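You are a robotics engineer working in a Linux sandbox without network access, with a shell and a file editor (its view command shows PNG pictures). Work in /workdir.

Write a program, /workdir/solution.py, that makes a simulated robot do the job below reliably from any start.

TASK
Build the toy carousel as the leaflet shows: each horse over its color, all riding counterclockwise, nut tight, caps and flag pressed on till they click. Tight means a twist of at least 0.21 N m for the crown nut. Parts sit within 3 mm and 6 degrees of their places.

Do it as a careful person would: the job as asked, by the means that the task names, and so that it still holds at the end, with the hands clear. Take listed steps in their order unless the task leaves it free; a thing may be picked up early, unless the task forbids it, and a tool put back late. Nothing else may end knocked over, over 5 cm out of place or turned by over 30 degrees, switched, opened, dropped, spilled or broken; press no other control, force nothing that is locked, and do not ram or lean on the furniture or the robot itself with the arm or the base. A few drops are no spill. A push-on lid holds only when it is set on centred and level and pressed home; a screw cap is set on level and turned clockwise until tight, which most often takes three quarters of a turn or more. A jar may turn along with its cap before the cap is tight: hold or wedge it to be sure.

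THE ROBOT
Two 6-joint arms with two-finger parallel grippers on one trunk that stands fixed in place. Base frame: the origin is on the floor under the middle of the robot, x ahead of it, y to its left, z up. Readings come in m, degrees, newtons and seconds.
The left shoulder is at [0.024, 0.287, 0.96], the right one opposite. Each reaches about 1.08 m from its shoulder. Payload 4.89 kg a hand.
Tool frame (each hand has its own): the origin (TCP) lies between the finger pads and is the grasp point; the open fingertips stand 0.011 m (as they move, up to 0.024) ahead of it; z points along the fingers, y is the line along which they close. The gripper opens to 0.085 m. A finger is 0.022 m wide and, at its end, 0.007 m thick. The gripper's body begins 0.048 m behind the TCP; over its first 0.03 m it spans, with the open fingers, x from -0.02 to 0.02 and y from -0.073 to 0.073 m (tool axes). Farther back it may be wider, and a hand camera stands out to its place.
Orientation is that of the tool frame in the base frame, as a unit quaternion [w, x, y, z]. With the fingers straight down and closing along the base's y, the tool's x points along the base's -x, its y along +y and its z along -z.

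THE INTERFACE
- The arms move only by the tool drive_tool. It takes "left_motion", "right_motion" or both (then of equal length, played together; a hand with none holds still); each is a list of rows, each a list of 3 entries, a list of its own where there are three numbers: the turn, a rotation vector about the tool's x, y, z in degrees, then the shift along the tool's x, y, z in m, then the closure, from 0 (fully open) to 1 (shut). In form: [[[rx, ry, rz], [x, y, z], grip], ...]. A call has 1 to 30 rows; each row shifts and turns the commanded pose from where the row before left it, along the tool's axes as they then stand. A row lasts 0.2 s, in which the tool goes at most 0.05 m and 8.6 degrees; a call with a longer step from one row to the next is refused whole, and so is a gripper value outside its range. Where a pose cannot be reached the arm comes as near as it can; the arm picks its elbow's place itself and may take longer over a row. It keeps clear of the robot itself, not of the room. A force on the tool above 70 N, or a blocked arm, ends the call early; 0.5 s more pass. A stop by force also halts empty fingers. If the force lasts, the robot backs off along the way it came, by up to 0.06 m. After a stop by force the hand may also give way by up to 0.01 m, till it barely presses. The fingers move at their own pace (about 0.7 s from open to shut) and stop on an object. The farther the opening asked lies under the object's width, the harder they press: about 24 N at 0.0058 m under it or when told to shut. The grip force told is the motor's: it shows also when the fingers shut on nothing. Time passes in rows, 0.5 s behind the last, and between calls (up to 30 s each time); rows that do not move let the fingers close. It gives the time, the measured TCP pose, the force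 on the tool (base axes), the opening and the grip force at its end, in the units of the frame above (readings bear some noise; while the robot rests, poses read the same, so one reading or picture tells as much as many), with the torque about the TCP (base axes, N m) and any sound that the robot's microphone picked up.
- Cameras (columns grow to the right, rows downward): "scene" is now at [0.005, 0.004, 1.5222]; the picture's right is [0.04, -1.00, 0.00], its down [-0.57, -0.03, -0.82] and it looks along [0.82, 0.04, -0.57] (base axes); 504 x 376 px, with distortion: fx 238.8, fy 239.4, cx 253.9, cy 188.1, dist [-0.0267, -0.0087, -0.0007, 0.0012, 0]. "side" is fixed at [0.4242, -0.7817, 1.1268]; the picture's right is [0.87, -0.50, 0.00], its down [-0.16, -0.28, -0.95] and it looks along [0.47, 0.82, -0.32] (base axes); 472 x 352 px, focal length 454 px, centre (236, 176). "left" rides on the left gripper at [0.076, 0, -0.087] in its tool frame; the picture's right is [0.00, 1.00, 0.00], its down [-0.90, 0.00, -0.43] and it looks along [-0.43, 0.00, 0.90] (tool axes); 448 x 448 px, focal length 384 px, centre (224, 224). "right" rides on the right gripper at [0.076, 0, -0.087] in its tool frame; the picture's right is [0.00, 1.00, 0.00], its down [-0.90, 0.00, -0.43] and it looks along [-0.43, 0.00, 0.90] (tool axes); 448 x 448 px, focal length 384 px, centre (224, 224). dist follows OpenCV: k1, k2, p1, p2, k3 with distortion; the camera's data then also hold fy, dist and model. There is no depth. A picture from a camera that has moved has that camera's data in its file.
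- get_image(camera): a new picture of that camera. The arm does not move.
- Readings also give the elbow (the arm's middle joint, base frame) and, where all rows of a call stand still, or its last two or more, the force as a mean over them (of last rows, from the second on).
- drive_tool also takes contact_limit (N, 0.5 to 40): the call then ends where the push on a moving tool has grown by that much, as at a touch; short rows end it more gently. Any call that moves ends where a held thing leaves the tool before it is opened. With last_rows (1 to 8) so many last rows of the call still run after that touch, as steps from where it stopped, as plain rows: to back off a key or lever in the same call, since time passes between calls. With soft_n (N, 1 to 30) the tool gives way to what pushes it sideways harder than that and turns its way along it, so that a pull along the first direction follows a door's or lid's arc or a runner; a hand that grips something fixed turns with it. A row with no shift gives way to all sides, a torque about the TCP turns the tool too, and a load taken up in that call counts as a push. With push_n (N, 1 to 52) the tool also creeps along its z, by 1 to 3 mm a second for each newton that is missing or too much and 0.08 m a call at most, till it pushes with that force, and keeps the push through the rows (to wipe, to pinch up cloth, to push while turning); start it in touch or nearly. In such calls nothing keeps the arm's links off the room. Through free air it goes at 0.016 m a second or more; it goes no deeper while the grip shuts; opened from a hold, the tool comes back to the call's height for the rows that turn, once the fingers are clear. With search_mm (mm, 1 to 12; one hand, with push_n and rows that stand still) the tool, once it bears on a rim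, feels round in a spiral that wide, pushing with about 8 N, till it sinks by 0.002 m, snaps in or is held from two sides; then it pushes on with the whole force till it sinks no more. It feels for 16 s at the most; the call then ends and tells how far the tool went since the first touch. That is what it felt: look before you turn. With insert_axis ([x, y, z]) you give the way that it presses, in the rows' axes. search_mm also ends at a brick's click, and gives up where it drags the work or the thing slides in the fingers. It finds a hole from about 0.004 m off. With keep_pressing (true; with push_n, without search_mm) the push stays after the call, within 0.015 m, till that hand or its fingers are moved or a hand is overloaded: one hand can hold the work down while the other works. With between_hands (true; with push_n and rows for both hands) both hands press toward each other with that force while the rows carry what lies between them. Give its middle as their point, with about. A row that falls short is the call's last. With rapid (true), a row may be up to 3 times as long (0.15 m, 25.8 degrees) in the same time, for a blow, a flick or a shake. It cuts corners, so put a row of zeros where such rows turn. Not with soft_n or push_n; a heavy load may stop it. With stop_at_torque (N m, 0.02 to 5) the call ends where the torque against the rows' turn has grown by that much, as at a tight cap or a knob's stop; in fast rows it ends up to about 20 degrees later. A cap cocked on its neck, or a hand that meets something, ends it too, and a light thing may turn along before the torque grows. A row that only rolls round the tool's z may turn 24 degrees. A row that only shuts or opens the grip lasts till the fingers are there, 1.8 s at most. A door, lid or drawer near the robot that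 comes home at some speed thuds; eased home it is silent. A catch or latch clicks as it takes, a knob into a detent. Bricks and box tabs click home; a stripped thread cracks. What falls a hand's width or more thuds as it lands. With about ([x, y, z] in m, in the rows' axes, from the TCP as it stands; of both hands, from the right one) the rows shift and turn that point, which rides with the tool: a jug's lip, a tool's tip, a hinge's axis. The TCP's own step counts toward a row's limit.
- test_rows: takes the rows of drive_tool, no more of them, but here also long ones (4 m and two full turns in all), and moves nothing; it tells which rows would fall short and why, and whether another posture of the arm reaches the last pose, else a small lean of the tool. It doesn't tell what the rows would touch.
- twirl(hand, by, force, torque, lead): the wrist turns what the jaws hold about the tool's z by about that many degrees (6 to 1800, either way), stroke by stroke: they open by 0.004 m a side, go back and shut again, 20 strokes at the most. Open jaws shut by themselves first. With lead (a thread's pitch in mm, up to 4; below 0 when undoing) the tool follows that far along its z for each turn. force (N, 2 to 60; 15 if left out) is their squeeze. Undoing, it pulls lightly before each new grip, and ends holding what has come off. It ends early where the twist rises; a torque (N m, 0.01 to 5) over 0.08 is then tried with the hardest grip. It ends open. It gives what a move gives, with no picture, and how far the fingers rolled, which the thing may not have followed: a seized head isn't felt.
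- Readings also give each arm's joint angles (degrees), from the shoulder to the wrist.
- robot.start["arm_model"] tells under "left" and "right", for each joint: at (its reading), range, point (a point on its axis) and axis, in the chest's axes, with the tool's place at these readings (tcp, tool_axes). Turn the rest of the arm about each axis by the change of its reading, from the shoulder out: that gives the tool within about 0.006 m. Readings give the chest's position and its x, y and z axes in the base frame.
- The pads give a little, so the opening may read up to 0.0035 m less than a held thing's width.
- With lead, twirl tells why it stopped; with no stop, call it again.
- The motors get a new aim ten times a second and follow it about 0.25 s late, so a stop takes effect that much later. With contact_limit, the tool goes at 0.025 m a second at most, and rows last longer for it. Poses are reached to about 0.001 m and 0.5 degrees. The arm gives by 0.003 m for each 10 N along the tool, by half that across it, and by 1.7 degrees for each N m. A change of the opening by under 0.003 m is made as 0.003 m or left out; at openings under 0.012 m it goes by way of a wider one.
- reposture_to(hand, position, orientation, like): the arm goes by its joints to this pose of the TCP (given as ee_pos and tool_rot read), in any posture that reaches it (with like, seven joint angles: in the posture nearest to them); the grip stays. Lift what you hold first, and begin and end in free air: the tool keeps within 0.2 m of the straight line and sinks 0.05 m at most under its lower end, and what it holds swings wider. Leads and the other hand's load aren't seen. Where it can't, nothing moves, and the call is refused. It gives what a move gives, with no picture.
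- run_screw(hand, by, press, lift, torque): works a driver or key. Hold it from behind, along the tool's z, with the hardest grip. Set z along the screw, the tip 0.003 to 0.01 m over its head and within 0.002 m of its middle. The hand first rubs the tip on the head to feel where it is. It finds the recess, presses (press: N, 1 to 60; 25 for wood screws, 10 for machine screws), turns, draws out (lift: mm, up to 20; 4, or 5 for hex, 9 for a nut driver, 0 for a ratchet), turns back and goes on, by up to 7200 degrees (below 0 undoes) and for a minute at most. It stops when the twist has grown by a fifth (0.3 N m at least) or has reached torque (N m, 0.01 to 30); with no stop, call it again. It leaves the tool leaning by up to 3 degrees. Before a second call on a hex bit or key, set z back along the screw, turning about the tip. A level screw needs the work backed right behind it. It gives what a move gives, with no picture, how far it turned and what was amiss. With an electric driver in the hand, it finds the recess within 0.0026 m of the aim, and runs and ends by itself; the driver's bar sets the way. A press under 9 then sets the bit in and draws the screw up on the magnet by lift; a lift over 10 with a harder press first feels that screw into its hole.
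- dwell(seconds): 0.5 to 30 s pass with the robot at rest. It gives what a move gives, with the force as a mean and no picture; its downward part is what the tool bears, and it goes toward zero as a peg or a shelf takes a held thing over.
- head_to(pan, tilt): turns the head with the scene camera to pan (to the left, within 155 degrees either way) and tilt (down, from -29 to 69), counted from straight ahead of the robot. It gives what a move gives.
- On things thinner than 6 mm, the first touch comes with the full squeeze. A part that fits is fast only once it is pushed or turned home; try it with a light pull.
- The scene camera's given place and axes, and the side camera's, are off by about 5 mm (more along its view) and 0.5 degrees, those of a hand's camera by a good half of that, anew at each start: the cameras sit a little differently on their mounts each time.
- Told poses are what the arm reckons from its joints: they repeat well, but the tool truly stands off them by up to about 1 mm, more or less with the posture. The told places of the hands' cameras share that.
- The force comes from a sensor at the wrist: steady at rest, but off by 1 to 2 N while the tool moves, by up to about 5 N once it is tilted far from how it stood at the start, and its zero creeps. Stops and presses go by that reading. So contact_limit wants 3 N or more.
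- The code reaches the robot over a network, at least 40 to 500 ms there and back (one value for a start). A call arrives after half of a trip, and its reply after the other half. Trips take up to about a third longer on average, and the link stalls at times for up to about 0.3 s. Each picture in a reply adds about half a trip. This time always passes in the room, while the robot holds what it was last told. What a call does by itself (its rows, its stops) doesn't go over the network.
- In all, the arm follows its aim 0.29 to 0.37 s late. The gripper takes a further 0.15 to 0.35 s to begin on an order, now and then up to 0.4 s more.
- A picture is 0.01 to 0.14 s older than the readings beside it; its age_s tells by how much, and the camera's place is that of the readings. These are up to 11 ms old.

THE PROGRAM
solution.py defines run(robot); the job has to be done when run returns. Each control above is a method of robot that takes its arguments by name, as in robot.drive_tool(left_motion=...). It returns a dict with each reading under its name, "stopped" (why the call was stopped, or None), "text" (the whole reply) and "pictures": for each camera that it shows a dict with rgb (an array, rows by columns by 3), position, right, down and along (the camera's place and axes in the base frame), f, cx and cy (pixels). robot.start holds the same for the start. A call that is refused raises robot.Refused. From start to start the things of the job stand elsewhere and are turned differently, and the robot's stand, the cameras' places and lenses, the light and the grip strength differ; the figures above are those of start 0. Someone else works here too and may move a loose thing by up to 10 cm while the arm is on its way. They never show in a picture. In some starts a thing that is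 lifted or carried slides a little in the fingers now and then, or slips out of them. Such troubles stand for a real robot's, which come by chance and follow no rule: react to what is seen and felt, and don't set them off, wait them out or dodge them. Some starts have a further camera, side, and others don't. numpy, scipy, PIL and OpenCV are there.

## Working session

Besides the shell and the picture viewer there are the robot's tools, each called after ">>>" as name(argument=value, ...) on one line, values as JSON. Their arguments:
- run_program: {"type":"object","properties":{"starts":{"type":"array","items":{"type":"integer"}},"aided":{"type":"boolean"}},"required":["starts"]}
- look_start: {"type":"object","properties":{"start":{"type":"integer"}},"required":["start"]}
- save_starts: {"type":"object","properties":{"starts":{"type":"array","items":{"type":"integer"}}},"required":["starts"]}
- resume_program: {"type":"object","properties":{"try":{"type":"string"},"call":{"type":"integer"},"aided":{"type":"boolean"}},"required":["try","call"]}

Start 0 reads:
time_s: 0.0
left_ee_pos: [0.5398, 0.1509, 1.0077]
left_tool_rot: [0.0, 0.0, 1.0, 0.0]
left_wrist_force: [0.0, 0.0, 0.0]
left_torque: [0.0, 0.0, 0.0]
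left_gripper_width: 0.0851
left_finger_force: 0.0
left_joint angles: [15.2, 8.6, 0.0, 100.8, 109.4, 90.0, 15.2]
left_elbow: [0.1199, 0.3969, 1.38]
right_ee_pos: [0.5233, -0.1981, 1.0818]
right_tool_rot: [-0.001, -0.002, 1.0, 0.001]
right_wrist_force: [0.0, 0.0, 0.0]
right_torque: [0.0, 0.0, 0.0]
right_gripper_width: 0.0851
right_finger_force: 0.0
right_joint angles: [10.4, 1.2, 0.0, 97.8, 98.9, 89.9, 10.3]
right_elbow: [0.0669, -0.412, 1.3849]
chest position: [0.0, -0.0002, 0.9599]
chest axes: [[1.0, 0.0, 0.0], [0.0, 1.0, 0.0], [0.0, 0.0, 1.0]]
head pan, tilt: [2.5, 34.8]
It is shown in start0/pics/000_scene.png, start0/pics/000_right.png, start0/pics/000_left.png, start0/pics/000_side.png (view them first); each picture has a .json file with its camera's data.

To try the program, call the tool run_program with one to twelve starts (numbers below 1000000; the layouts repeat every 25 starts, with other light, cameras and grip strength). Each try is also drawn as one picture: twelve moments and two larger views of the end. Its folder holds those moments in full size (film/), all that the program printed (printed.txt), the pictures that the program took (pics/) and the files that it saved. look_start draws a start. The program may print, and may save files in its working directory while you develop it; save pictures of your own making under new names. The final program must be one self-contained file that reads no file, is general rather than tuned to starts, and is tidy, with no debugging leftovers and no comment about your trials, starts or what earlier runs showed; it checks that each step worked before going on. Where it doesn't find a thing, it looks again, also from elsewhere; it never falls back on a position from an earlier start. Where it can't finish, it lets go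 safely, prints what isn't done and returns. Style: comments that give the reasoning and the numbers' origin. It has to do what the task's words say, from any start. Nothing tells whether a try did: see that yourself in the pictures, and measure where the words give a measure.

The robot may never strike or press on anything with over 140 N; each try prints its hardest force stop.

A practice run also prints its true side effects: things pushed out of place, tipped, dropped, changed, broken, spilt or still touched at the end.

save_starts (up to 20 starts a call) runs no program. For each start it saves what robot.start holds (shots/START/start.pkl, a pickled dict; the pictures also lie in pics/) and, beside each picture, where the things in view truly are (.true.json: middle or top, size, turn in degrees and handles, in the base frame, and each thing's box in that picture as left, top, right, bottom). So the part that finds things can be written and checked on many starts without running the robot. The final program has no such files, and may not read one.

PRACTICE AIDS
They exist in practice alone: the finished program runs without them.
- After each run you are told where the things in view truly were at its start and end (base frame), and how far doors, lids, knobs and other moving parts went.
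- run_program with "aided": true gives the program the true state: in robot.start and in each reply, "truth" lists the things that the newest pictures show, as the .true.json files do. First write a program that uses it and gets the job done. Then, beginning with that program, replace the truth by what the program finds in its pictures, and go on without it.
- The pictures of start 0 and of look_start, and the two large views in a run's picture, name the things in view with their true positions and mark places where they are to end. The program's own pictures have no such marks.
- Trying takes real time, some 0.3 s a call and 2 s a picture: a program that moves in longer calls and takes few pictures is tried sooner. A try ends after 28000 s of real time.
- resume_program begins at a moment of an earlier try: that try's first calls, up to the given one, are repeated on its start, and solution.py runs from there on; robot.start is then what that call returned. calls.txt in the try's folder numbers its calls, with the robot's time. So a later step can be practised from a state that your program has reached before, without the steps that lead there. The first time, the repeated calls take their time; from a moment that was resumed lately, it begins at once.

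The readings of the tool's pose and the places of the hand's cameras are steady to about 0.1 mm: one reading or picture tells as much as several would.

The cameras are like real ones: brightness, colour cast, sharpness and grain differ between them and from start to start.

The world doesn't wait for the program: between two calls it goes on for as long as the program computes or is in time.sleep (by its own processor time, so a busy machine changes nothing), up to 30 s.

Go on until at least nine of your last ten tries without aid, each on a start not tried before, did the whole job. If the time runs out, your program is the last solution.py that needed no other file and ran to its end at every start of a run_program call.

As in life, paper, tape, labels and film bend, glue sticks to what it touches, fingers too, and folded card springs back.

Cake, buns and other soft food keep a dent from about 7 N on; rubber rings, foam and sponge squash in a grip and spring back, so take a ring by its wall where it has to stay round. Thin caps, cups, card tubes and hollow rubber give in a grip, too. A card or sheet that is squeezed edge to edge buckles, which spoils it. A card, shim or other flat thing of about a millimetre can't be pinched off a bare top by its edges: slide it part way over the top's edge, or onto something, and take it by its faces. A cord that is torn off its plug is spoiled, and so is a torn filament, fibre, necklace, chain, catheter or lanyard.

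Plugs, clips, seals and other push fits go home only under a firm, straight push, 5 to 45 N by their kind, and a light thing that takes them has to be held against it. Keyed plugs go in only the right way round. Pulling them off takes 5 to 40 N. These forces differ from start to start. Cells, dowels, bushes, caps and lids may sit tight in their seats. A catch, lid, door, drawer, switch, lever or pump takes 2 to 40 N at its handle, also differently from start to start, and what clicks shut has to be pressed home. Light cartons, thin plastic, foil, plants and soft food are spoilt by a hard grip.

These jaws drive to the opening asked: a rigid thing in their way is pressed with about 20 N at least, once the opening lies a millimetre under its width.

```bash
cd /workdir; ls -laR . | head -50; for f in start0/pics/*.json; do echo $f; cat $f; echo; done; nproc; free -g; python3 -c "import numpy, scipy, cv2, PIL; print(numpy.__version__, scipy.__version__, cv2.__version__, PIL.__version__)"; python3 --version
```

```text
.:
total 16
drwxr-xr-x  4 agent agent 4096 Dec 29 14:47 .
drwxr-xr-x 22 root  root  4096 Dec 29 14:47 ..
drwxr-xr-x  2 agent agent 4096 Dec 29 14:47 pics
drwxr-xr-x  3 agent agent 4096 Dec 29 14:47 start0

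./pics:
total 8
drwxr-xr-x 2 agent agent 4096 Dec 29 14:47 .
drwxr-xr-x 4 agent agent 4096 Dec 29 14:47 ..

./start0:
total 12
drwxr-xr-x 3 agent agent 4096 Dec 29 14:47 .
drwxr-xr-x 4 agent agent 4096 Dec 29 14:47 ..
drwxr-xr-x 2 agent agent 4096 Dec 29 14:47 pics

./start0/pics:
total 1028
drwxr-xr-x 2 agent agent   4096 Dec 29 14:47 .
drwxr-xr-x 3 agent agent   4096 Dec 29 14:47 ..
-rw-r--r-- 1 agent agent    192 Jan  1  1970 000_left.json
-rw-r--r-- 1 agent agent 267716 Jan  1  1970 000_left.png
-rw-r--r-- 1 agent agent    195 Jan  1  1970 000_right.json
-rw-r--r-- 1 agent agent 235247 Jan  1  1970 000_right.png
-rw-r--r-- 1 agent agent    274 Jan  1  1970 000_scene.json
-rw-r--r-- 1 agent agent 247136 Jan  1  1970 000_scene.png
-rw-r--r-- 1 agent agent    199 Jan  1  1970 000_side.json
-rw-r--r-- 1 agent agent 269177 Jan  1  1970 000_side.png
start0/pics/000_left.json
{"position": [0.4634, 0.1505, 1.0949], "right": [0.0, 1.0, 0.0003], "down": [0.9027, -0.0001, 0.4302], "along": [0.4302, 0.0003, -0.9027], "f": 384.2, "cx": 224.0, "cy": 224.0, "age_s": 0.131}
start0/pics/000_right.json
{"position": [0.4471, -0.1988, 1.168], "right": [-0.0023, 1.0, 0.0017], "down": [0.9031, 0.0014, 0.4296], "along": [0.4296, 0.0025, -0.9031], "f": 384.2, "cx": 224.0, "cy": 224.0, "age_s": 0.116}
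start0/pics/000_scene.json
{"position": [0.005, 0.004, 1.5222], "right": [0.0437, -0.999, 0.0], "down": [-0.5701, -0.025, -0.8212], "along": [0.8204, 0.0359, -0.5706], "f": 238.8, "cx": 253.9, "cy": 188.1, "fy": 239.4, "dist": [-0.0267, -0.0087, -0.0007, 0.0012, 0], "model": "radial", "age_s": 0.111}
start0/pics/000_side.json
{"position": [0.4242, -0.7817, 1.1268], "right": [0.8656, -0.5007, 0.0], "down": [-0.1591, -0.2751, -0.9482], "along": [0.4748, 0.8207, -0.3178], "f": 454.1, "cx": 236.0, "cy": 176.0, "age_s": 0.138}
2
               total        used        free      shared  buff/cache   available
Mem:               3           0           3           0           0           3
Swap:              0           0           0
2.3.5 1.16.1 4.12.0 12.3.0
Python 3.13.15
```

View /workdir/start0/pics/000_scene.png

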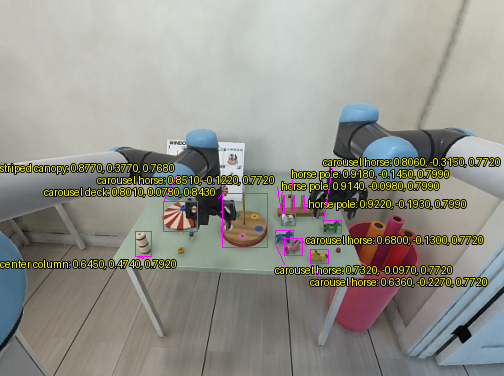

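View /workdir/start0/pics/000_right.png

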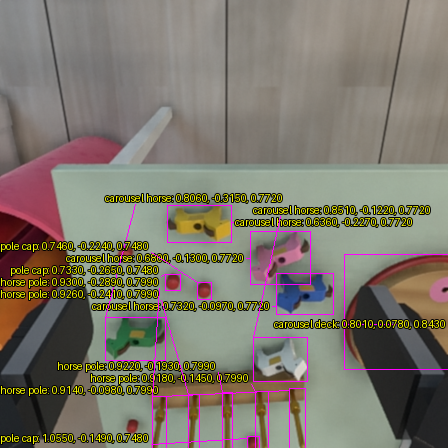

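View /workdir/start0/pics/000_left.png

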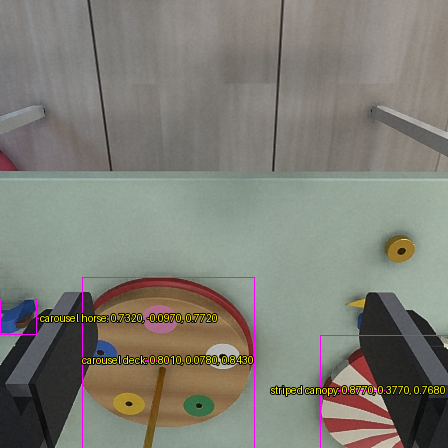

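View /workdir/start0/pics/000_side.png

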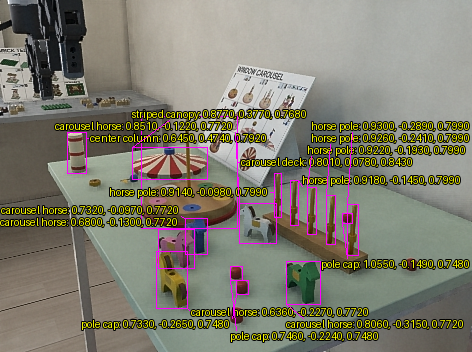

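>>> save_starts(starts=[0,1,2,3,4,5,6,7,8,9,10,11,12])

```text
shots/0: start.pkl, pics/000_scene.true.json, pics/000_right.true.json, pics/000_left.true.json, pics/000_side.true.json
shots/1: start.pkl, pics/000_scene.true.json, pics/000_right.true.json, pics/000_left.true.json, pics/000_side.true.json
shots/2: start.pkl, pics/000_scene.true.json, pics/000_right.true.json, pics/000_left.true.json, pics/000_side.true.json
shots/3: start.pkl, pics/000_scene.true.json, pics/000_right.true.json, pics/000_left.true.json, pics/000_side.true.json
shots/4: start.pkl, pics/000_scene.true.json, pics/000_right.true.json, pics/000_left.true.json, pics/000_side.true.json
shots/5: start.pkl, pics/000_scene.true.json, pics/000_right.true.json, pics/000_left.true.json, pics/000_side.true.json
shots/6: start.pkl, pics/000_scene.true.json, pics/000_right.true.json, pics/000_left.true.json, pics/000_side.true.json
shots/7: start.pkl, pics/000_scene.true.json, pics/000_right.true.json, pics/000_left.true.json, pics/000_side.true.json
shots/8: start.pkl, pics/000_scene.true.json, pics/000_right.true.json, pics/000_left.true.json, pics/000_side.true.json
shots/9: start.pkl, pics/000_scene.true.json, pics/000_right.true.json, pics/000_left.true.json, pics/000_side.true.json
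shots/10: start.pkl, pics/000_scene.true.json, pics/000_right.true.json, pics/000_left.true.json, pics/000_side.true.json
shots/11: start.pkl, pics/000_scene.true.json, pics/000_right.true.json, pics/000_left.true.json, pics/000_side.true.json
shots/12: start.pkl, pics/000_scene.true.json, pics/000_right.true.json, pics/000_left.true.json, pics/000_side.true.json
```

```bash
cd /workdir; ls -R shots/0; for c in scene right left side; do echo == $c; cat shots/0/pics/000_$c.true.json; echo; done; python3 -c "
import pickle
d=pickle.load(open('shots/0/start.pkl','rb'))
for k,v in d.items():
    if k=='pictures':
        for c,p in v.items(): print(c,{a:(b if a!='rgb' else b.shape) for a,b in p.items()})
    else: print(k,repr(v))
"
```

```text
shots/0:
pics
start.pkl

shots/0/pics:
000_left.json
000_left.png
000_left.true.json
000_right.json
000_right.png
000_right.true.json
000_scene.json
000_scene.png
000_scene.true.json
000_side.json
000_side.png
000_side.true.json
== scene
{"time_s": 0.0, "things": [{"name": "carousel deck", "centre": [0.801, 0.078, 0.843], "size": [0.212, 0.212, 0.206], "yaw": -92.0, "tilt": 0, "foot_top_z": [0.74, 0.946], "box": [222, 193, 267, 247]}, {"name": "center column", "centre": [0.645, 0.474, 0.792], "size": [0.036, 0.038, 0.105], "yaw": -134.0, "tilt": 0, "foot_top_z": [0.74, 0.845], "box": [135, 231, 151, 256]}, {"name": "horse pole", "centre": [0.914, -0.098, 0.799], "size": [0.015, 0.015, 0.108], "yaw": -175.0, "tilt": 0, "foot_top_z": [0.745, 0.853], "box": [281, 195, 284, 212]}, {"name": "carousel horse", "centre": [0.68, -0.13, 0.772], "size": [0.075, 0.016, 0.065], "yaw": -66.0, "tilt": 0, "foot_top_z": [0.74, 0.805], "box": [284, 238, 302, 255]}, {"name": "horse pole", "centre": [0.918, -0.145, 0.799], "size": [0.015, 0.015, 0.108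], "yaw": -175.0, "tilt": 0, "foot_top_z": [0.745, 0.853], "box": [291, 195, 294, 211]}, {"name": "carousel horse", "centre": [0.732, -0.097, 0.772], "size": [0.075, 0.016, 0.065], "yaw": -91.0, "tilt": 0, "foot_top_z": [0.74, 0.805], "box": [275, 230, 293, 243]}, {"name": "horse pole", "centre": [0.922, -0.193, 0.799], "size": [0.015, 0.015, 0.108], "yaw": -175.0, "tilt": 0, "foot_top_z": [0.745, 0.853], "box": [301, 195, 304, 211]}, {"name": "carousel horse", "centre": [0.636, -0.227, 0.772], "size": [0.075, 0.016, 0.065], "yaw": 95.0, "tilt": 0, "foot_top_z": [0.74, 0.805], "box": [310, 249, 328, 263]}, {"name": "horse pole", "centre": [0.926, -0.241, 0.799], "size": [0.015, 0.015, 0.108], "yaw": -175.0, "tilt": 0, "foot_top_z": [0.745, 0.853]}, {"name": "carousel horse", "centre": [0.806, -0.315, 0.772], "size": [0.075, 0.016, 0.065], "yaw": -94.0, "tilt": 0, "foot_top_z": [0.74, 0.805], "box": [323, 220, 341, 233]}, {"name": "horse pole", "centre": [0.93, -0.289, 0.799], "size": [0.015, 0.015, 0.108], "yaw": -175.0, "tilt": 0, "foot_top_z": [0.745, 0.853]}, {"name": "carousel horse", "centre": [0.851, -0.122, 0.772], "size": [0.075, 0.016, 0.065], "yaw": 117.0, "tilt": 0, "foot_top_z": [0.74, 0.805], "box": [281, 213, 295, 225]}, {"name": "striped canopy", "centre": [0.877, 0.377, 0.768], "size": [0.208, 0.208, 0.056], "yaw": 86.0, "tilt": 0, "foot_top_z": [0.74, 0.796], "box": [163, 201, 197, 231]}, {"name": "pole cap", "centre": [0.733, -0.265, 0.748], "size": [0.017, 0.017, 0.017], "yaw": -81.0, "tilt": 0, "foot_top_z": [0.74, 0.757]}, {"name": "pole cap", "centre": [1.055, -0.149, 0.748], "size": [0.017, 0.017, 0.017], "yaw": 108.0, "tilt": 0, "foot_top_z": [0.74, 0.757]}, {"name": "pole cap", "centre": [0.746, -0.224, 0.748], "size": [0.017, 0.017, 0.017], "yaw":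 -113.0, "tilt": 0, "foot_top_z": [0.74, 0.757]}]}
== right
{"time_s": 0.0, "things": [{"name": "carousel deck", "centre": [0.801, 0.078, 0.843], "size": [0.212, 0.212, 0.206], "yaw": -92.0, "tilt": 0, "foot_top_z": [0.74, 0.946], "box": [344, 254, 448, 369]}, {"name": "center column", "centre": [0.645, 0.474, 0.792], "size": [0.036, 0.038, 0.105], "yaw": -134.0, "tilt": 0, "foot_top_z": [0.74, 0.845]}, {"name": "horse pole", "centre": [0.914, -0.098, 0.799], "size": [0.015, 0.015, 0.108], "yaw": -175.0, "tilt": 0, "foot_top_z": [0.745, 0.853], "box": [289, 388, 305, 448]}, {"name": "carousel horse", "centre": [0.68, -0.13, 0.772], "size": [0.075, 0.016, 0.065], "yaw": -66.0, "tilt": 0, "foot_top_z": [0.74, 0.805], "box": [250, 231, 310, 284]}, {"name": "horse pole", "centre": [0.918, -0.145, 0.799], "size": [0.015, 0.015, 0.108], "yaw": -175.0, "tilt": 0, "foot_top_z": [0.745, 0.853], "box": [255, 391, 268, 448]}, {"name": "carousel horse", "centre": [0.732, -0.097, 0.772], "size": [0.075, 0.016, 0.065], "yaw": -91.0, "tilt": 0, "foot_top_z": [0.74, 0.805], "box": [276, 273, 333, 314]}, {"name": "horse pole", "centre": [0.922, -0.193, 0.799], "size": [0.015, 0.015, 0.108], "yaw": -175.0, "tilt": 0, "foot_top_z": [0.745, 0.853], "box": [222, 392, 232, 448]}, {"name": "carousel horse", "centre": [0.636, -0.227, 0.772], "size": [0.075, 0.016, 0.065], "yaw": 95.0, "tilt": 0, "foot_top_z": [0.74, 0.805], "box": [167, 205, 231, 242]}, {"name": "horse pole", "centre": [0.926, -0.241, 0.799], "size": [0.015, 0.015, 0.108], "yaw": -175.0, "tilt": 0, "foot_top_z": [0.745, 0.853], "box": [188, 394, 199, 448]}, {"name": "carousel horse", "centre": [0.806, -0.315, 0.772], "size": [0.075, 0.016, 0.065], "yaw": -94.0, "tilt": 0, "foot_top_z": [0.74, 0.805], "box": [105, 317, 165, 360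]}, {"name": "horse pole", "centre": [0.93, -0.289, 0.799], "size": [0.015, 0.015, 0.108], "yaw": -175.0, "tilt": 0, "foot_top_z": [0.745, 0.853], "box": [152, 396, 166, 448]}, {"name": "carousel horse", "centre": [0.851, -0.122, 0.772], "size": [0.075, 0.016, 0.065], "yaw": 117.0, "tilt": 0, "foot_top_z": [0.74, 0.805], "box": [253, 337, 307, 381]}, {"name": "striped canopy", "centre": [0.877, 0.377, 0.768], "size": [0.208, 0.208, 0.056], "yaw": 86.0, "tilt": 0, "foot_top_z": [0.74, 0.796]}, {"name": "pole cap", "centre": [0.733, -0.265, 0.748], "size": [0.017, 0.017, 0.017], "yaw": -81.0, "tilt": 0, "foot_top_z": [0.74, 0.757], "box": [165, 274, 180, 290]}, {"name": "pole cap", "centre": [1.055, -0.149, 0.748], "size": [0.017, 0.017, 0.017], "yaw": 108.0, "tilt": 0, "foot_top_z": [0.74, 0.757], "box": [247, 436, 259, 448]}, {"name": "pole cap", "centre": [0.746, -0.224, 0.748], "size": [0.017, 0.017, 0.017], "yaw": -113.0, "tilt": 0, "foot_top_z": [0.74, 0.757], "box": [197, 282, 211, 299]}]}
== left
{"time_s": 0.0, "things": [{"name": "carousel deck", "centre": [0.801, 0.078, 0.843], "size": [0.212, 0.212, 0.206], "yaw": -92.0, "tilt": 0, "foot_top_z": [0.74, 0.946], "box": [82, 277, 254, 448]}, {"name": "center column", "centre": [0.645, 0.474, 0.792], "size": [0.036, 0.038, 0.105], "yaw": -134.0, "tilt": 0, "foot_top_z": [0.74, 0.845]}, {"name": "horse pole", "centre": [0.914, -0.098, 0.799], "size": [0.015, 0.015, 0.108], "yaw": -175.0, "tilt": 0, "foot_top_z": [0.745, 0.853]}, {"name": "carousel horse", "centre": [0.68, -0.13, 0.772], "size": [0.075, 0.016, 0.065], "yaw": -66.0, "tilt": 0, "foot_top_z": [0.74, 0.805]}, {"name": "horse pole", "centre": [0.918, -0.145, 0.799], "size": [0.015, 0.015, 0.108], "yaw": -175.0, "tilt": 0, "foot_top_z": [0.745, 0.853]}, {"name":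 "carousel horse", "centre": [0.732, -0.097, 0.772], "size": [0.075, 0.016, 0.065], "yaw": -91.0, "tilt": 0, "foot_top_z": [0.74, 0.805], "box": [0, 299, 36, 334]}, {"name": "horse pole", "centre": [0.922, -0.193, 0.799], "size": [0.015, 0.015, 0.108], "yaw": -175.0, "tilt": 0, "foot_top_z": [0.745, 0.853]}, {"name": "carousel horse", "centre": [0.636, -0.227, 0.772], "size": [0.075, 0.016, 0.065], "yaw": 95.0, "tilt": 0, "foot_top_z": [0.74, 0.805]}, {"name": "horse pole", "centre": [0.926, -0.241, 0.799], "size": [0.015, 0.015, 0.108], "yaw": -175.0, "tilt": 0, "foot_top_z": [0.745, 0.853]}, {"name": "carousel horse", "centre": [0.806, -0.315, 0.772], "size": [0.075, 0.016, 0.065], "yaw": -94.0, "tilt": 0, "foot_top_z": [0.74, 0.805]}, {"name": "horse pole", "centre": [0.93, -0.289, 0.799], "size": [0.015, 0.015, 0.108], "yaw": -175.0, "tilt": 0, "foot_top_z": [0.745, 0.853]}, {"name": "carousel horse", "centre": [0.851, -0.122, 0.772], "size": [0.075, 0.016, 0.065], "yaw": 117.0, "tilt": 0, "foot_top_z": [0.74, 0.805]}, {"name": "striped canopy", "centre": [0.877, 0.377, 0.768], "size": [0.208, 0.208, 0.056], "yaw": 86.0, "tilt": 0, "foot_top_z": [0.74, 0.796], "box": [320, 335, 448, 448]}, {"name": "pole cap", "centre": [0.733, -0.265, 0.748], "size": [0.017, 0.017, 0.017], "yaw": -81.0, "tilt": 0, "foot_top_z": [0.74, 0.757]}, {"name": "pole cap", "centre": [1.055, -0.149, 0.748], "size": [0.017, 0.017, 0.017], "yaw": 108.0, "tilt": 0, "foot_top_z": [0.74, 0.757]}, {"name": "pole cap", "centre": [0.746, -0.224, 0.748], "size": [0.017, 0.017, 0.017], "yaw": -113.0, "tilt": 0, "foot_top_z": [0.74, 0.757]}]}
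== side
{"time_s": 0.0, "things": [{"name": "carousel deck", "centre": [0.801, 0.078, 0.843], "size": [0.212, 0.212, 0.206], "yaw": -92.0, "tilt": 0, "foot_top_z": [0.74, 0.946], "box": [141, 116, 237, 228]}, {"name": "center column", "centre": [0.645, 0.474, 0.792], "size": [0.036, 0.038, 0.105], "yaw": -134.0, "tilt": 0, "foot_top_z": [0.74, 0.845], "box": [67, 132, 86, 173]}, {"name": "horse pole", "centre": [0.914, -0.098, 0.799], "size": [0.015, 0.015, 0.108], "yaw": -175.0, "tilt": 0, "foot_top_z": [0.745, 0.853], "box": [274, 173, 281, 217]}, {"name": "carousel horse", "centre": [0.68, -0.13, 0.772], "size": [0.075, 0.016, 0.065], "yaw": -66.0, "tilt": 0, "foot_top_z": [0.74, 0.805], "box": [158, 229, 194, 268]}, {"name": "horse pole", "centre": [0.918, -0.145, 0.799], "size": [0.015, 0.015, 0.108], "yaw": -175.0, "tilt": 0, "foot_top_z": [0.745, 0.853], "box": [290, 180, 298, 225]}, {"name": "carousel horse", "centre": [0.732, -0.097, 0.772], "size": [0.075, 0.016, 0.065], "yaw": -91.0, "tilt": 0, "foot_top_z": [0.74, 0.805], "box": [185, 218, 207, 254]}, {"name": "horse pole", "centre": [0.922, -0.193, 0.799], "size": [0.015, 0.015, 0.108], "yaw": -175.0, "tilt": 0, "foot_top_z": [0.745, 0.853], "box": [307, 187, 316, 234]}, {"name": "carousel horse", "centre": [0.636, -0.227, 0.772], "size": [0.075, 0.016, 0.065], "yaw": 95.0, "tilt": 0, "foot_top_z": [0.74, 0.805], "box": [156, 251, 187, 308]}, {"name": "horse pole", "centre": [0.926, -0.241, 0.799], "size": [0.015, 0.015, 0.108], "yaw": -175.0, "tilt": 0, "foot_top_z": [0.745, 0.853], "box": [326, 195, 335, 244]}, {"name": "carousel horse", "centre": [0.806, -0.315, 0.772], "size": [0.075, 0.016, 0.065], "yaw": -94.0, "tilt": 0, "foot_top_z": [0.74, 0.805], "box": [286, 261, 320, 304]}, {"name": "horse pole",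 "centre": [0.93, -0.289, 0.799], "size": [0.015, 0.015, 0.108], "yaw": -175.0, "tilt": 0, "foot_top_z": [0.745, 0.853], "box": [347, 204, 358, 255]}, {"name": "carousel horse", "centre": [0.851, -0.122, 0.772], "size": [0.075, 0.016, 0.065], "yaw": 117.0, "tilt": 0, "foot_top_z": [0.74, 0.805], "box": [239, 203, 276, 243]}, {"name": "striped canopy", "centre": [0.877, 0.377, 0.768], "size": [0.208, 0.208, 0.056], "yaw": 86.0, "tilt": 0, "foot_top_z": [0.74, 0.796], "box": [132, 147, 207, 179]}, {"name": "pole cap", "centre": [0.733, -0.265, 0.748], "size": [0.017, 0.017, 0.017], "yaw": -81.0, "tilt": 0, "foot_top_z": [0.74, 0.757], "box": [236, 280, 248, 294]}, {"name": "pole cap", "centre": [1.055, -0.149, 0.748], "size": [0.017, 0.017, 0.017], "yaw": 108.0, "tilt": 0, "foot_top_z": [0.74, 0.757], "box": [342, 213, 352, 223]}, {"name": "pole cap", "centre": [0.746, -0.224, 0.748], "size": [0.017, 0.017, 0.017], "yaw": -113.0, "tilt": 0, "foot_top_z": [0.74, 0.757], "box": [230, 266, 242, 280]}]}
stopped None
text 'time_s: 0.0\nleft_ee_pos: [0.5398, 0.1509, 1.0077]\nleft_tool_rot: [0.0, 0.0, 1.0, 0.0]\nleft_wrist_force: [0.0, 0.0, 0.0]\nleft_torque: [0.0, 0.0, 0.0]\nleft_gripper_width: 0.0851\nleft_finger_force: 0.0\nleft_joint angles: [15.2, 8.6, 0.0, 100.8, 109.4, 90.0, 15.2]\nleft_elbow: [0.1199, 0.3969, 1.38]\nright_ee_pos: [0.5233, -0.1981, 1.0818]\nright_tool_rot: [-0.001, -0.002, 1.0, 0.001]\nright_wrist_force: [0.0, 0.0, 0.0]\nright_torque: [0.0, 0.0, 0.0]\nright_gripper_width: 0.0851\nright_finger_force: 0.0\nright_joint angles: [10.4, 1.2, 0.0, 97.8, 98.9, 89.9, 10.3]\nright_elbow: [0.0669, -0.412, 1.3849]\nchest position: [0.0, -0.0002, 0.9599]\nchest axes: [[1.0, 0.0, 0.0], [0.0, 1.0, 0.0], [0.0, 0.0, 1.0]]\nhead pan, tilt: [2.5, 34.8]'
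time_s 0.0
left_ee_pos [0.5398, 0.1509, 1.0077]
left_tool_rot [0.0, 0.0, 1.0, 0.0]
left_wrist_force [0.0, 0.0, 0.0]
left_torque [0.0, 0.0, 0.0]
left_gripper_width 0.0851
left_finger_force 0.0
left_joint angles [15.2, 8.6, 0.0, 100.8, 109.4, 90.0, 15.2]
left_elbow [0.1199, 0.3969, 1.38]
right_ee_pos [0.5233, -0.1981, 1.0818]
right_tool_rot [-0.001, -0.002, 1.0, 0.001]
right_wrist_force [0.0, 0.0, 0.0]
right_torque [0.0, 0.0, 0.0]
right_gripper_width 0.0851
right_finger_force 0.0
right_joint angles [10.4, 1.2, 0.0, 97.8, 98.9, 89.9, 10.3]
right_elbow [0.0669, -0.412, 1.3849]
chest position [0.0, -0.0002, 0.9599]
chest axes [[1.0, 0.0, 0.0], [0.0, 1.0, 0.0], [0.0, 0.0, 1.0]]
head pan, tilt [2.5, 34.8]
scene {'position': array([0.005 , 0.004 , 1.5222]), 'right': array([ 0.0437, -0.999 ,  0.    ]), 'down': array([-0.5701, -0.025 , -0.8212]), 'along': array([ 0.8204,  0.0359, -0.5706]), 'f': 238.8, 'cx': 253.9, 'cy': 188.1, 'fy': 239.4, 'dist': array([-0.0267, -0.0087, -0.0007,  0.0012,  0.    ]), 'model': 'radial', 'age_s': 0.111, 'rgb': (376, 504, 3)}
right {'position': array([ 0.4471, -0.1988,  1.168 ]), 'right': array([-0.0023,  1.    ,  0.0017]), 'down': array([0.9031, 0.0014, 0.4296]), 'along': array([ 0.4296,  0.0025, -0.9031]), 'f': 384.2, 'cx': 224.0, 'cy': 224.0, 'age_s': 0.116, 'rgb': (448, 448, 3)}
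left {'position': array([0.4634, 0.1505, 1.0949]), 'right': array([0.e+00, 1.e+00, 3.e-04]), 'down': array([ 9.027e-01, -1.000e-04,  4.302e-01]), 'along': array([ 4.302e-01,  3.000e-04, -9.027e-01]), 'f': 384.2, 'cx': 224.0, 'cy': 224.0, 'age_s': 0.131, 'rgb': (448, 448, 3)}
side {'position': array([ 0.4242, -0.7817,  1.1268]), 'right': array([ 0.8656, -0.5007,  0.    ]), 'down': array([-0.1591, -0.2751, -0.9482]), 'along': array([ 0.4748,  0.8207, -0.3178]), 'f': 454.1, 'cx': 236.0, 'cy': 176.0, 'age_s': 0.138, 'rgb': (352, 472, 3)}
arm_model {'left': {'at': [15.17, 8.63, 0.0, 100.79, 109.42, 89.98, 15.18], 'range': [[-170.0, 170.0], [-95.0, 112.0], [0.0, 0.0], [2.0, 164.0], [-66.0, 273.0], [-170.0, 170.0], [-175.0, 175.0]], 'point': [[0.06, 0.42, 0.0], [0.0239, 0.2868, 0.0], [0.0239, 0.2868, 0.0], [0.1197, 0.3965, 0.4202], [0.4765, 0.2998, 0.2898], [0.4433, 0.1772, 0.2898], [0.5398, 0.151, 0.1898]], 'axis': [[0.0, 0.0, -1.0], [0.2617, 0.9651, 0.0], [0.0, 0.0, 0.0], [0.2617, 0.9651, 0.0], [-0.2617, -0.9651, 0.0], [0.9651, -0.2617, 0.0], [0.0001, 0.0004, 1.0]], 'slides': [False, False, False, False, False, False, False], 'tcp': [0.5398, 0.151, 0.0478], 'tool_axes': [[-1.0, 0.0, 0.0001], [0.0, 1.0, -0.0004], [-0.0001, -0.0004, -1.0]]}, 'right': {'at': [10.42, 1.18, 0.0, 97.78, 98.93, 89.93, 10.27], 'range': [[-170.0, 170.0], [-95.0, 112.0], [0.0, 0.0], [2.0, 164.0], [-66.0, 273.0], [-170.0, 170.0], [-175.0, 175.0]], 'point': [[0.06, -0.42, 0.0], [0.035, -0.2843, 0.0], [0.035, -0.2843, 0.0], [0.0674, -0.4115, 0.4249], [0.4482, -0.3415, 0.3638], [0.4252, -0.2166, 0.3638], [0.5235, -0.1984, 0.2637]], 'axis': [[0.0, 0.0, 1.0], [-0.1809, 0.9835, 0.0], [0.0, 0.0, 0.0], [-0.1809, 0.9835, 0.0], [0.1809, -0.9835, 0.0], [-0.9835, -0.1809, 0.0007], [-0.0009, 0.0011, -1.0]], 'slides':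 [False, False, False, False, False, False, False], 'tcp': [0.5233, -0.1982, 0.1217], 'tool_axes': [[-1.0, -0.0027, 0.0009], [-0.0027, 1.0, 0.0011], [-0.0009, 0.0011, -1.0]]}}
```

>>> save_starts(starts=[13,14])

```text
shots/13: start.pkl, pics/000_scene.true.json, pics/000_right.true.json, pics/000_left.true.json, pics/000_side.true.json
shots/14: start.pkl, pics/000_scene.true.json, pics/000_right.true.json, pics/000_left.true.json, pics/000_side.true.json
```

>>> save_starts(starts=[15,16,17,18,19,20,21,22,23,24])

```text
shots/15: start.pkl, pics/000_scene.true.json, pics/000_right.true.json, pics/000_left.true.json, pics/000_side.true.json
shots/16: start.pkl, pics/000_scene.true.json, pics/000_right.true.json, pics/000_left.true.json, pics/000_side.true.json
shots/17: start.pkl, pics/000_scene.true.json, pics/000_right.true.json, pics/000_left.true.json, pics/000_side.true.json
shots/18: start.pkl, pics/000_scene.true.json, pics/000_right.true.json, pics/000_left.true.json, pics/000_side.true.json
shots/19: start.pkl, pics/000_scene.true.json, pics/000_right.true.json, pics/000_left.true.json, pics/000_side.true.json
shots/20: start.pkl, pics/000_scene.true.json, pics/000_right.true.json, pics/000_left.true.json, pics/000_side.true.json
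shots/21: start.pkl, pics/000_scene.true.json, pics/000_right.true.json, pics/000_left.true.json, pics/000_side.true.json
shots/22: start.pkl, pics/000_scene.true.json, pics/000_right.true.json, pics/000_left.true.json, pics/000_side.true.json
shots/23: start.pkl, pics/000_scene.true.json, pics/000_right.true.json, pics/000_left.true.json, pics/000_side.true.json
shots/24: start.pkl, pics/000_scene.true.json, pics/000_right.true.json, pics/000_left.true.json, pics/000_side.true.json
```

```bash
cd /workdir; mkdir -p tmp; cat > tmp/mont.py <<'E'
import pickle,numpy as np,cv2,sys
def load(s): return pickle.load(open(f'/workdir/shots/{s}/start.pkl','rb'))
d=load(0)
for c in d['pictures']:
    im=d['pictures'][c]['rgb']
    cv2.imwrite(f'/workdir/tmp/s0_{c}.png',cv2.resize(im[:,:,::-1],None,fx=3,fy=3,interpolation=cv2.INTER_CUBIC))
E
python3 tmp/mont.py
```

```text
(no output)
```

View /workdir/tmp/s0_side.png

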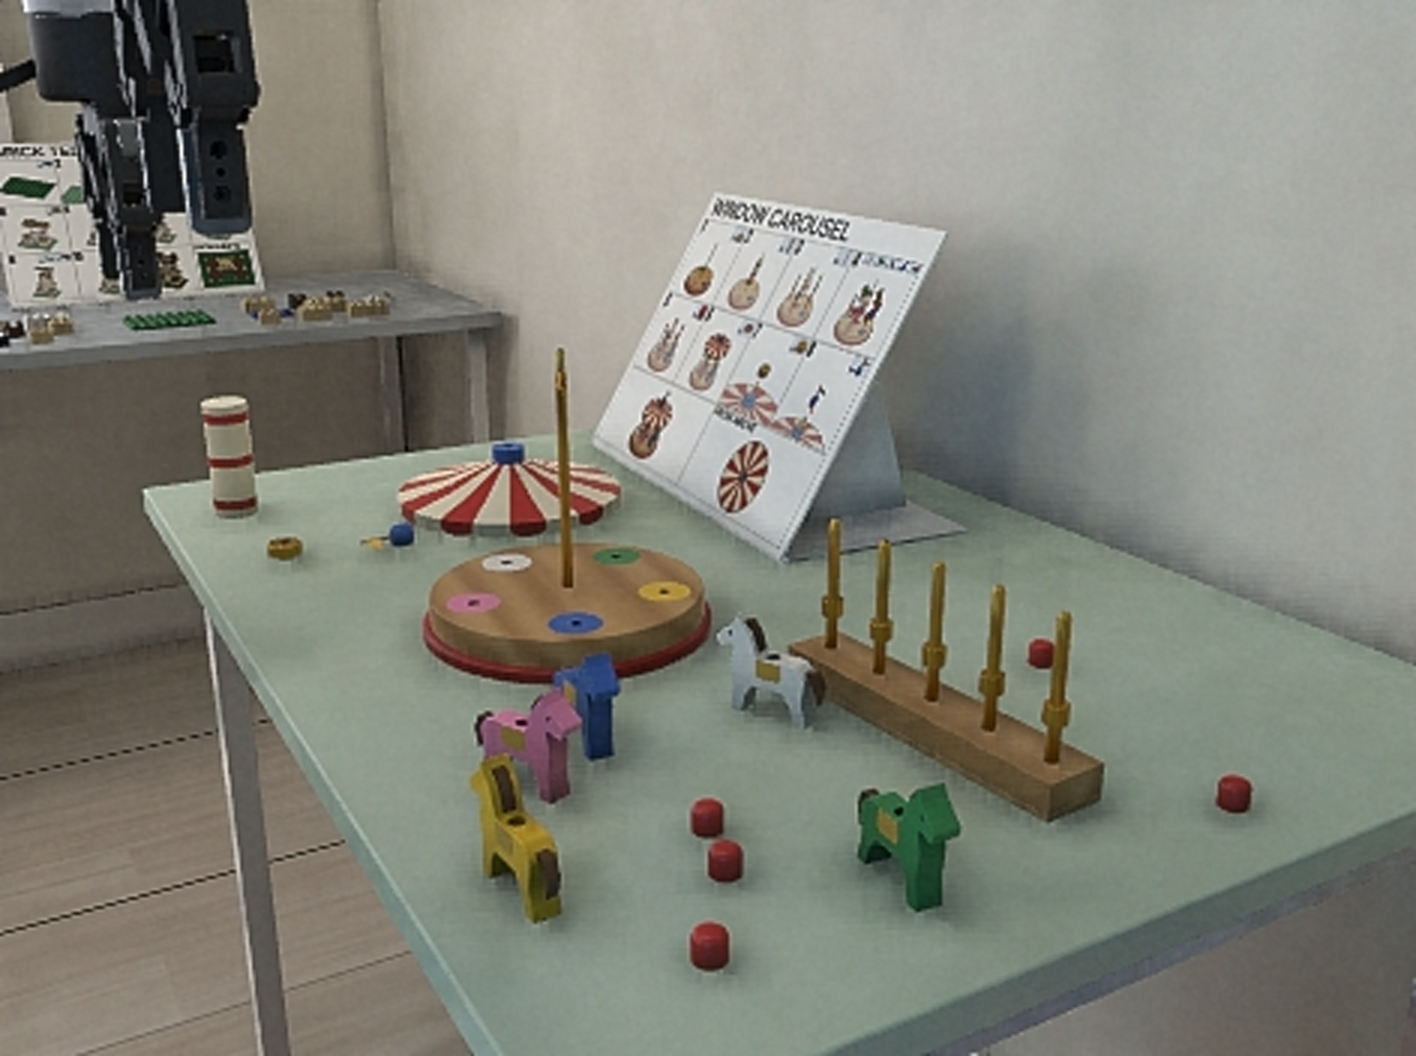

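View /workdir/tmp/s0_right.png

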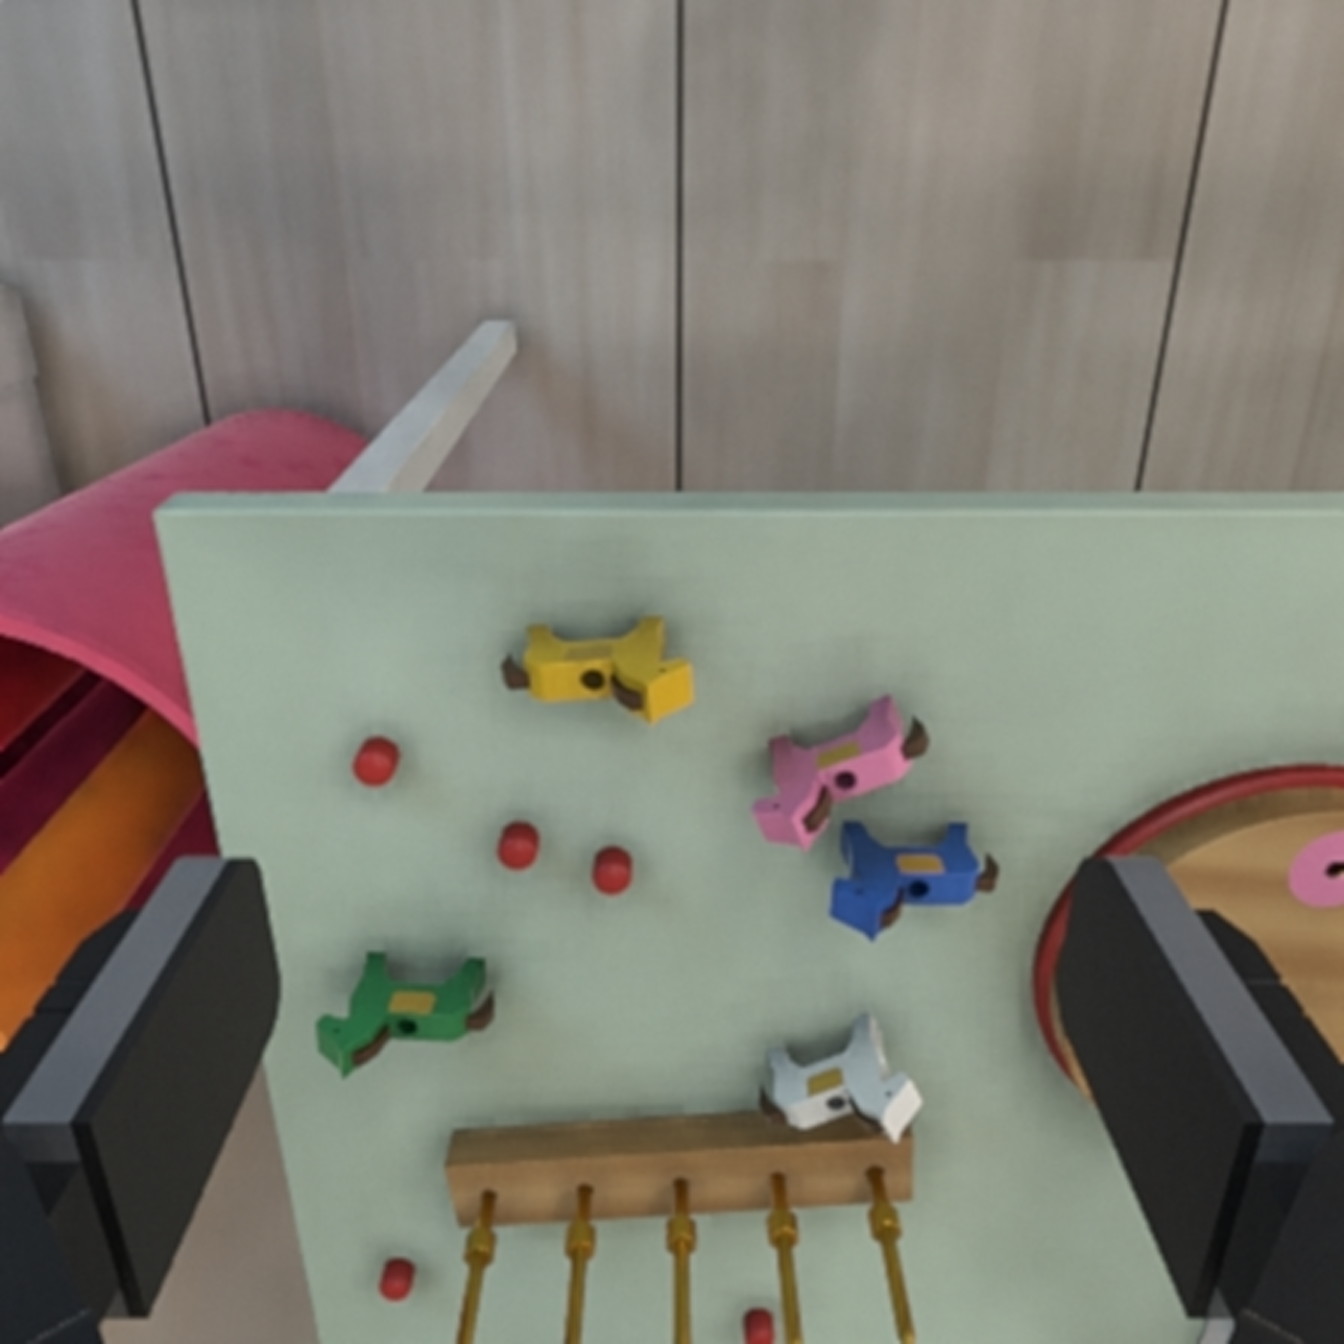

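```bash
cd /workdir; cat > tmp/mont.py <<'E'
import pickle,numpy as np,cv2,sys
def load(s): return pickle.load(open(f'/workdir/shots/{s}/start.pkl','rb'))
ims=[]
for s in range(25):
    d=load(s)
    print(s,list(d['pictures']),d['left_ee_pos'],d['right_ee_pos'],d['chest position'],d['head pan, tilt'], d['pictures']['scene']['f'], d['pictures']['left']['f'], d['pictures']['left']['rgb'].shape)
    if 'side' in d['pictures']:
        im=d['pictures']['side']['rgb'][:,:,::-1].copy()
    else:
        im=cv2.resize(d['pictures']['scene']['rgb'][:,:,::-1],(472,352))
    im=cv2.resize(im,(472,352))
    cv2.putText(im,str(s),(5,25),0,1,(0,0,255),2)
    ims.append(im)
for k in range(2):
    sub=ims[1+12*k:13+12*k]
    cv2.imwrite(f'tmp/m{k}.png',np.vstack([np.hstack(sub[i*4:i*4+4]) for i in range(3)]))
E
python3 tmp/mont.py
```

```text
0 ['scene', 'right', 'left', 'side'] [0.5398, 0.1509, 1.0077] [0.5233, -0.1981, 1.0818] [0.0, -0.0002, 0.9599] [2.5, 34.8] 238.8 384.2 (448, 448, 3)
1 ['scene', 'right', 'left', 'side'] [0.5713, 0.1651, 1.0835] [0.561, -0.3189, 1.0302] [0.0001, 0.0001, 0.9599] [3.7, 41.8] 255.7 384.2 (448, 448, 3)
2 ['scene', 'right', 'left', 'side'] [0.5933, 0.1861, 1.0175] [0.6294, -0.2746, 1.0737] [0.0, -0.0001, 0.96] [12.3, 34.3] 233.5 384.2 (448, 448, 3)
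3 ['scene', 'right', 'left', 'side'] [0.635, 0.1981, 1.0768] [0.7006, -0.3779, 0.997] [-0.0001, 0.0001, 0.9602] [4.6, 42.3] 239.4 384.2 (448, 448, 3)
4 ['scene', 'right', 'left', 'side'] [0.5348, 0.1679, 1.0903] [0.5592, -0.3571, 1.0617] [-0.0, 0.0001, 0.9598] [-4.7, 44.2] 257.2 384.2 (448, 448, 3)
5 ['scene', 'right', 'left', 'side'] [0.6142, 0.2548, 1.0685] [0.6225, -0.4011, 1.0726] [-0.0, 0.0, 0.9602] [-4.6, 42.7] 230.3 384.2 (448, 448, 3)
6 ['scene', 'right', 'left', 'side'] [0.5333, 0.1719, 1.0866] [0.6376, -0.3434, 1.0167] [0.0001, -0.0001, 0.9599] [-3.3, 41.8] 229.5 384.2 (448, 448, 3)
7 ['scene', 'right', 'left', 'side'] [0.6679, 0.2216, 1.0236] [0.6078, -0.2397, 1.09] [-0.0001, 0.0001, 0.9601] [3.6, 44.4] 257.4 384.2 (448, 448, 3)
8 ['scene', 'right', 'left', 'side'] [0.6505, 0.2828, 1.0675] [0.6046, -0.301, 1.0352] [0.0001, -0.0002, 0.9599] [0.2, 42.3] 251.1 384.2 (448, 448, 3)
9 ['scene', 'right', 'left', 'side'] [0.5834, 0.2175, 1.0674] [0.5846, -0.2901, 1.0801] [-0.0001, 0.0, 0.9602] [2.2, 39.7] 279.4 384.2 (448, 448, 3)
10 ['scene', 'right', 'left', 'side'] [0.609, 0.2252, 1.0939] [0.541, -0.2987, 1.0267] [0.0001, 0.0, 0.96] [-0.2, 41.8] 234.3 384.2 (448, 448, 3)
11 ['scene', 'right', 'left', 'side'] [0.5458, 0.1277, 1.0463] [0.5739, -0.3812, 1.0931] [0.0, 0.0001, 0.9601] [-4.7, 43.3] 246.9 384.2 (448, 448, 3)
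12 ['scene', 'right', 'left', 'side'] [0.5982, 0.1051, 1.051] [0.5635, -0.3649, 1.0496] [0.0001, 0.0, 0.9598] [-10.2, 35.3] 276.7 384.2 (448, 448, 3)
13 ['scene', 'right', 'left', 'side'] [0.5413, 0.1467, 1.0357] [0.5298, -0.2878, 1.0003] [-0.0001, 0.0001, 0.96] [-1.0, 37.9] 276.7 384.2 (448, 448, 3)
14 ['scene', 'right', 'left', 'side'] [0.6394, 0.3083, 1.0923] [0.515, -0.2222, 1.0859] [0.0, -0.0001, 0.9602] [9.4, 36.9] 231.8 384.2 (448, 448, 3)
15 ['scene', 'right', 'left', 'side'] [0.5337, 0.1719, 1.0485] [0.6702, -0.44, 1.0253] [-0.0001, -0.0, 0.96] [-4.3, 43.2] 249.9 384.2 (448, 448, 3)
16 ['scene', 'right', 'left', 'side'] [0.673, 0.2669, 1.0396] [0.5631, -0.2638, 1.0265] [-0.0001, -0.0, 0.96] [4.7, 42.1] 239.7 384.2 (448, 448, 3)
17 ['scene', 'right', 'left', 'side'] [0.5521, 0.0972, 1.0467] [0.5274, -0.374, 1.025] [0.0, -0.0, 0.9599] [-4.3, 43.0] 229.5 384.2 (448, 448, 3)
18 ['scene', 'right', 'left', 'side'] [0.5358, 0.1649, 0.987] [0.4963, -0.2602, 1.0649] [-0.0001, 0.0001, 0.96] [6.7, 37.7] 234.2 384.2 (448, 448, 3)
19 ['scene', 'right', 'left', 'side'] [0.5794, 0.1691, 1.0431] [0.6517, -0.3117, 1.0205] [-0.0002, 0.0, 0.96] [-2.5, 36.0] 274.5 384.2 (448, 448, 3)
20 ['scene', 'right', 'left', 'side'] [0.72, 0.2873, 0.9959] [0.5241, -0.1981, 1.0723] [-0.0, 0.0001, 0.9602] [-0.8, 43.4] 258.3 384.2 (448, 448, 3)
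21 ['scene', 'right', 'left', 'side'] [0.5835, 0.2909, 0.9986] [0.6268, -0.2724, 1.0439] [-0.0002, -0.0, 0.9601] [8.3, 37.6] 245.7 384.2 (448, 448, 3)
22 ['scene', 'right', 'left', 'side'] [0.5594, 0.2156, 1.0196] [0.5165, -0.2194, 1.0915] [-0.0, 0.0001, 0.96] [10.5, 39.2] 255.7 384.2 (448, 448, 3)
23 ['scene', 'right', 'left', 'side'] [0.5903, 0.1994, 1.0081] [0.5901, -0.3751, 1.0457] [0.0, 0.0001, 0.9599] [-5.6, 40.1] 254.4 384.2 (448, 448, 3)
24 ['scene', 'right', 'left', 'side'] [0.6315, 0.2986, 1.0304] [0.5135, -0.2247, 1.0702] [0.0001, 0.0, 0.96] [11.3, 34.7] 277.1 384.2 (448, 448, 3)
```

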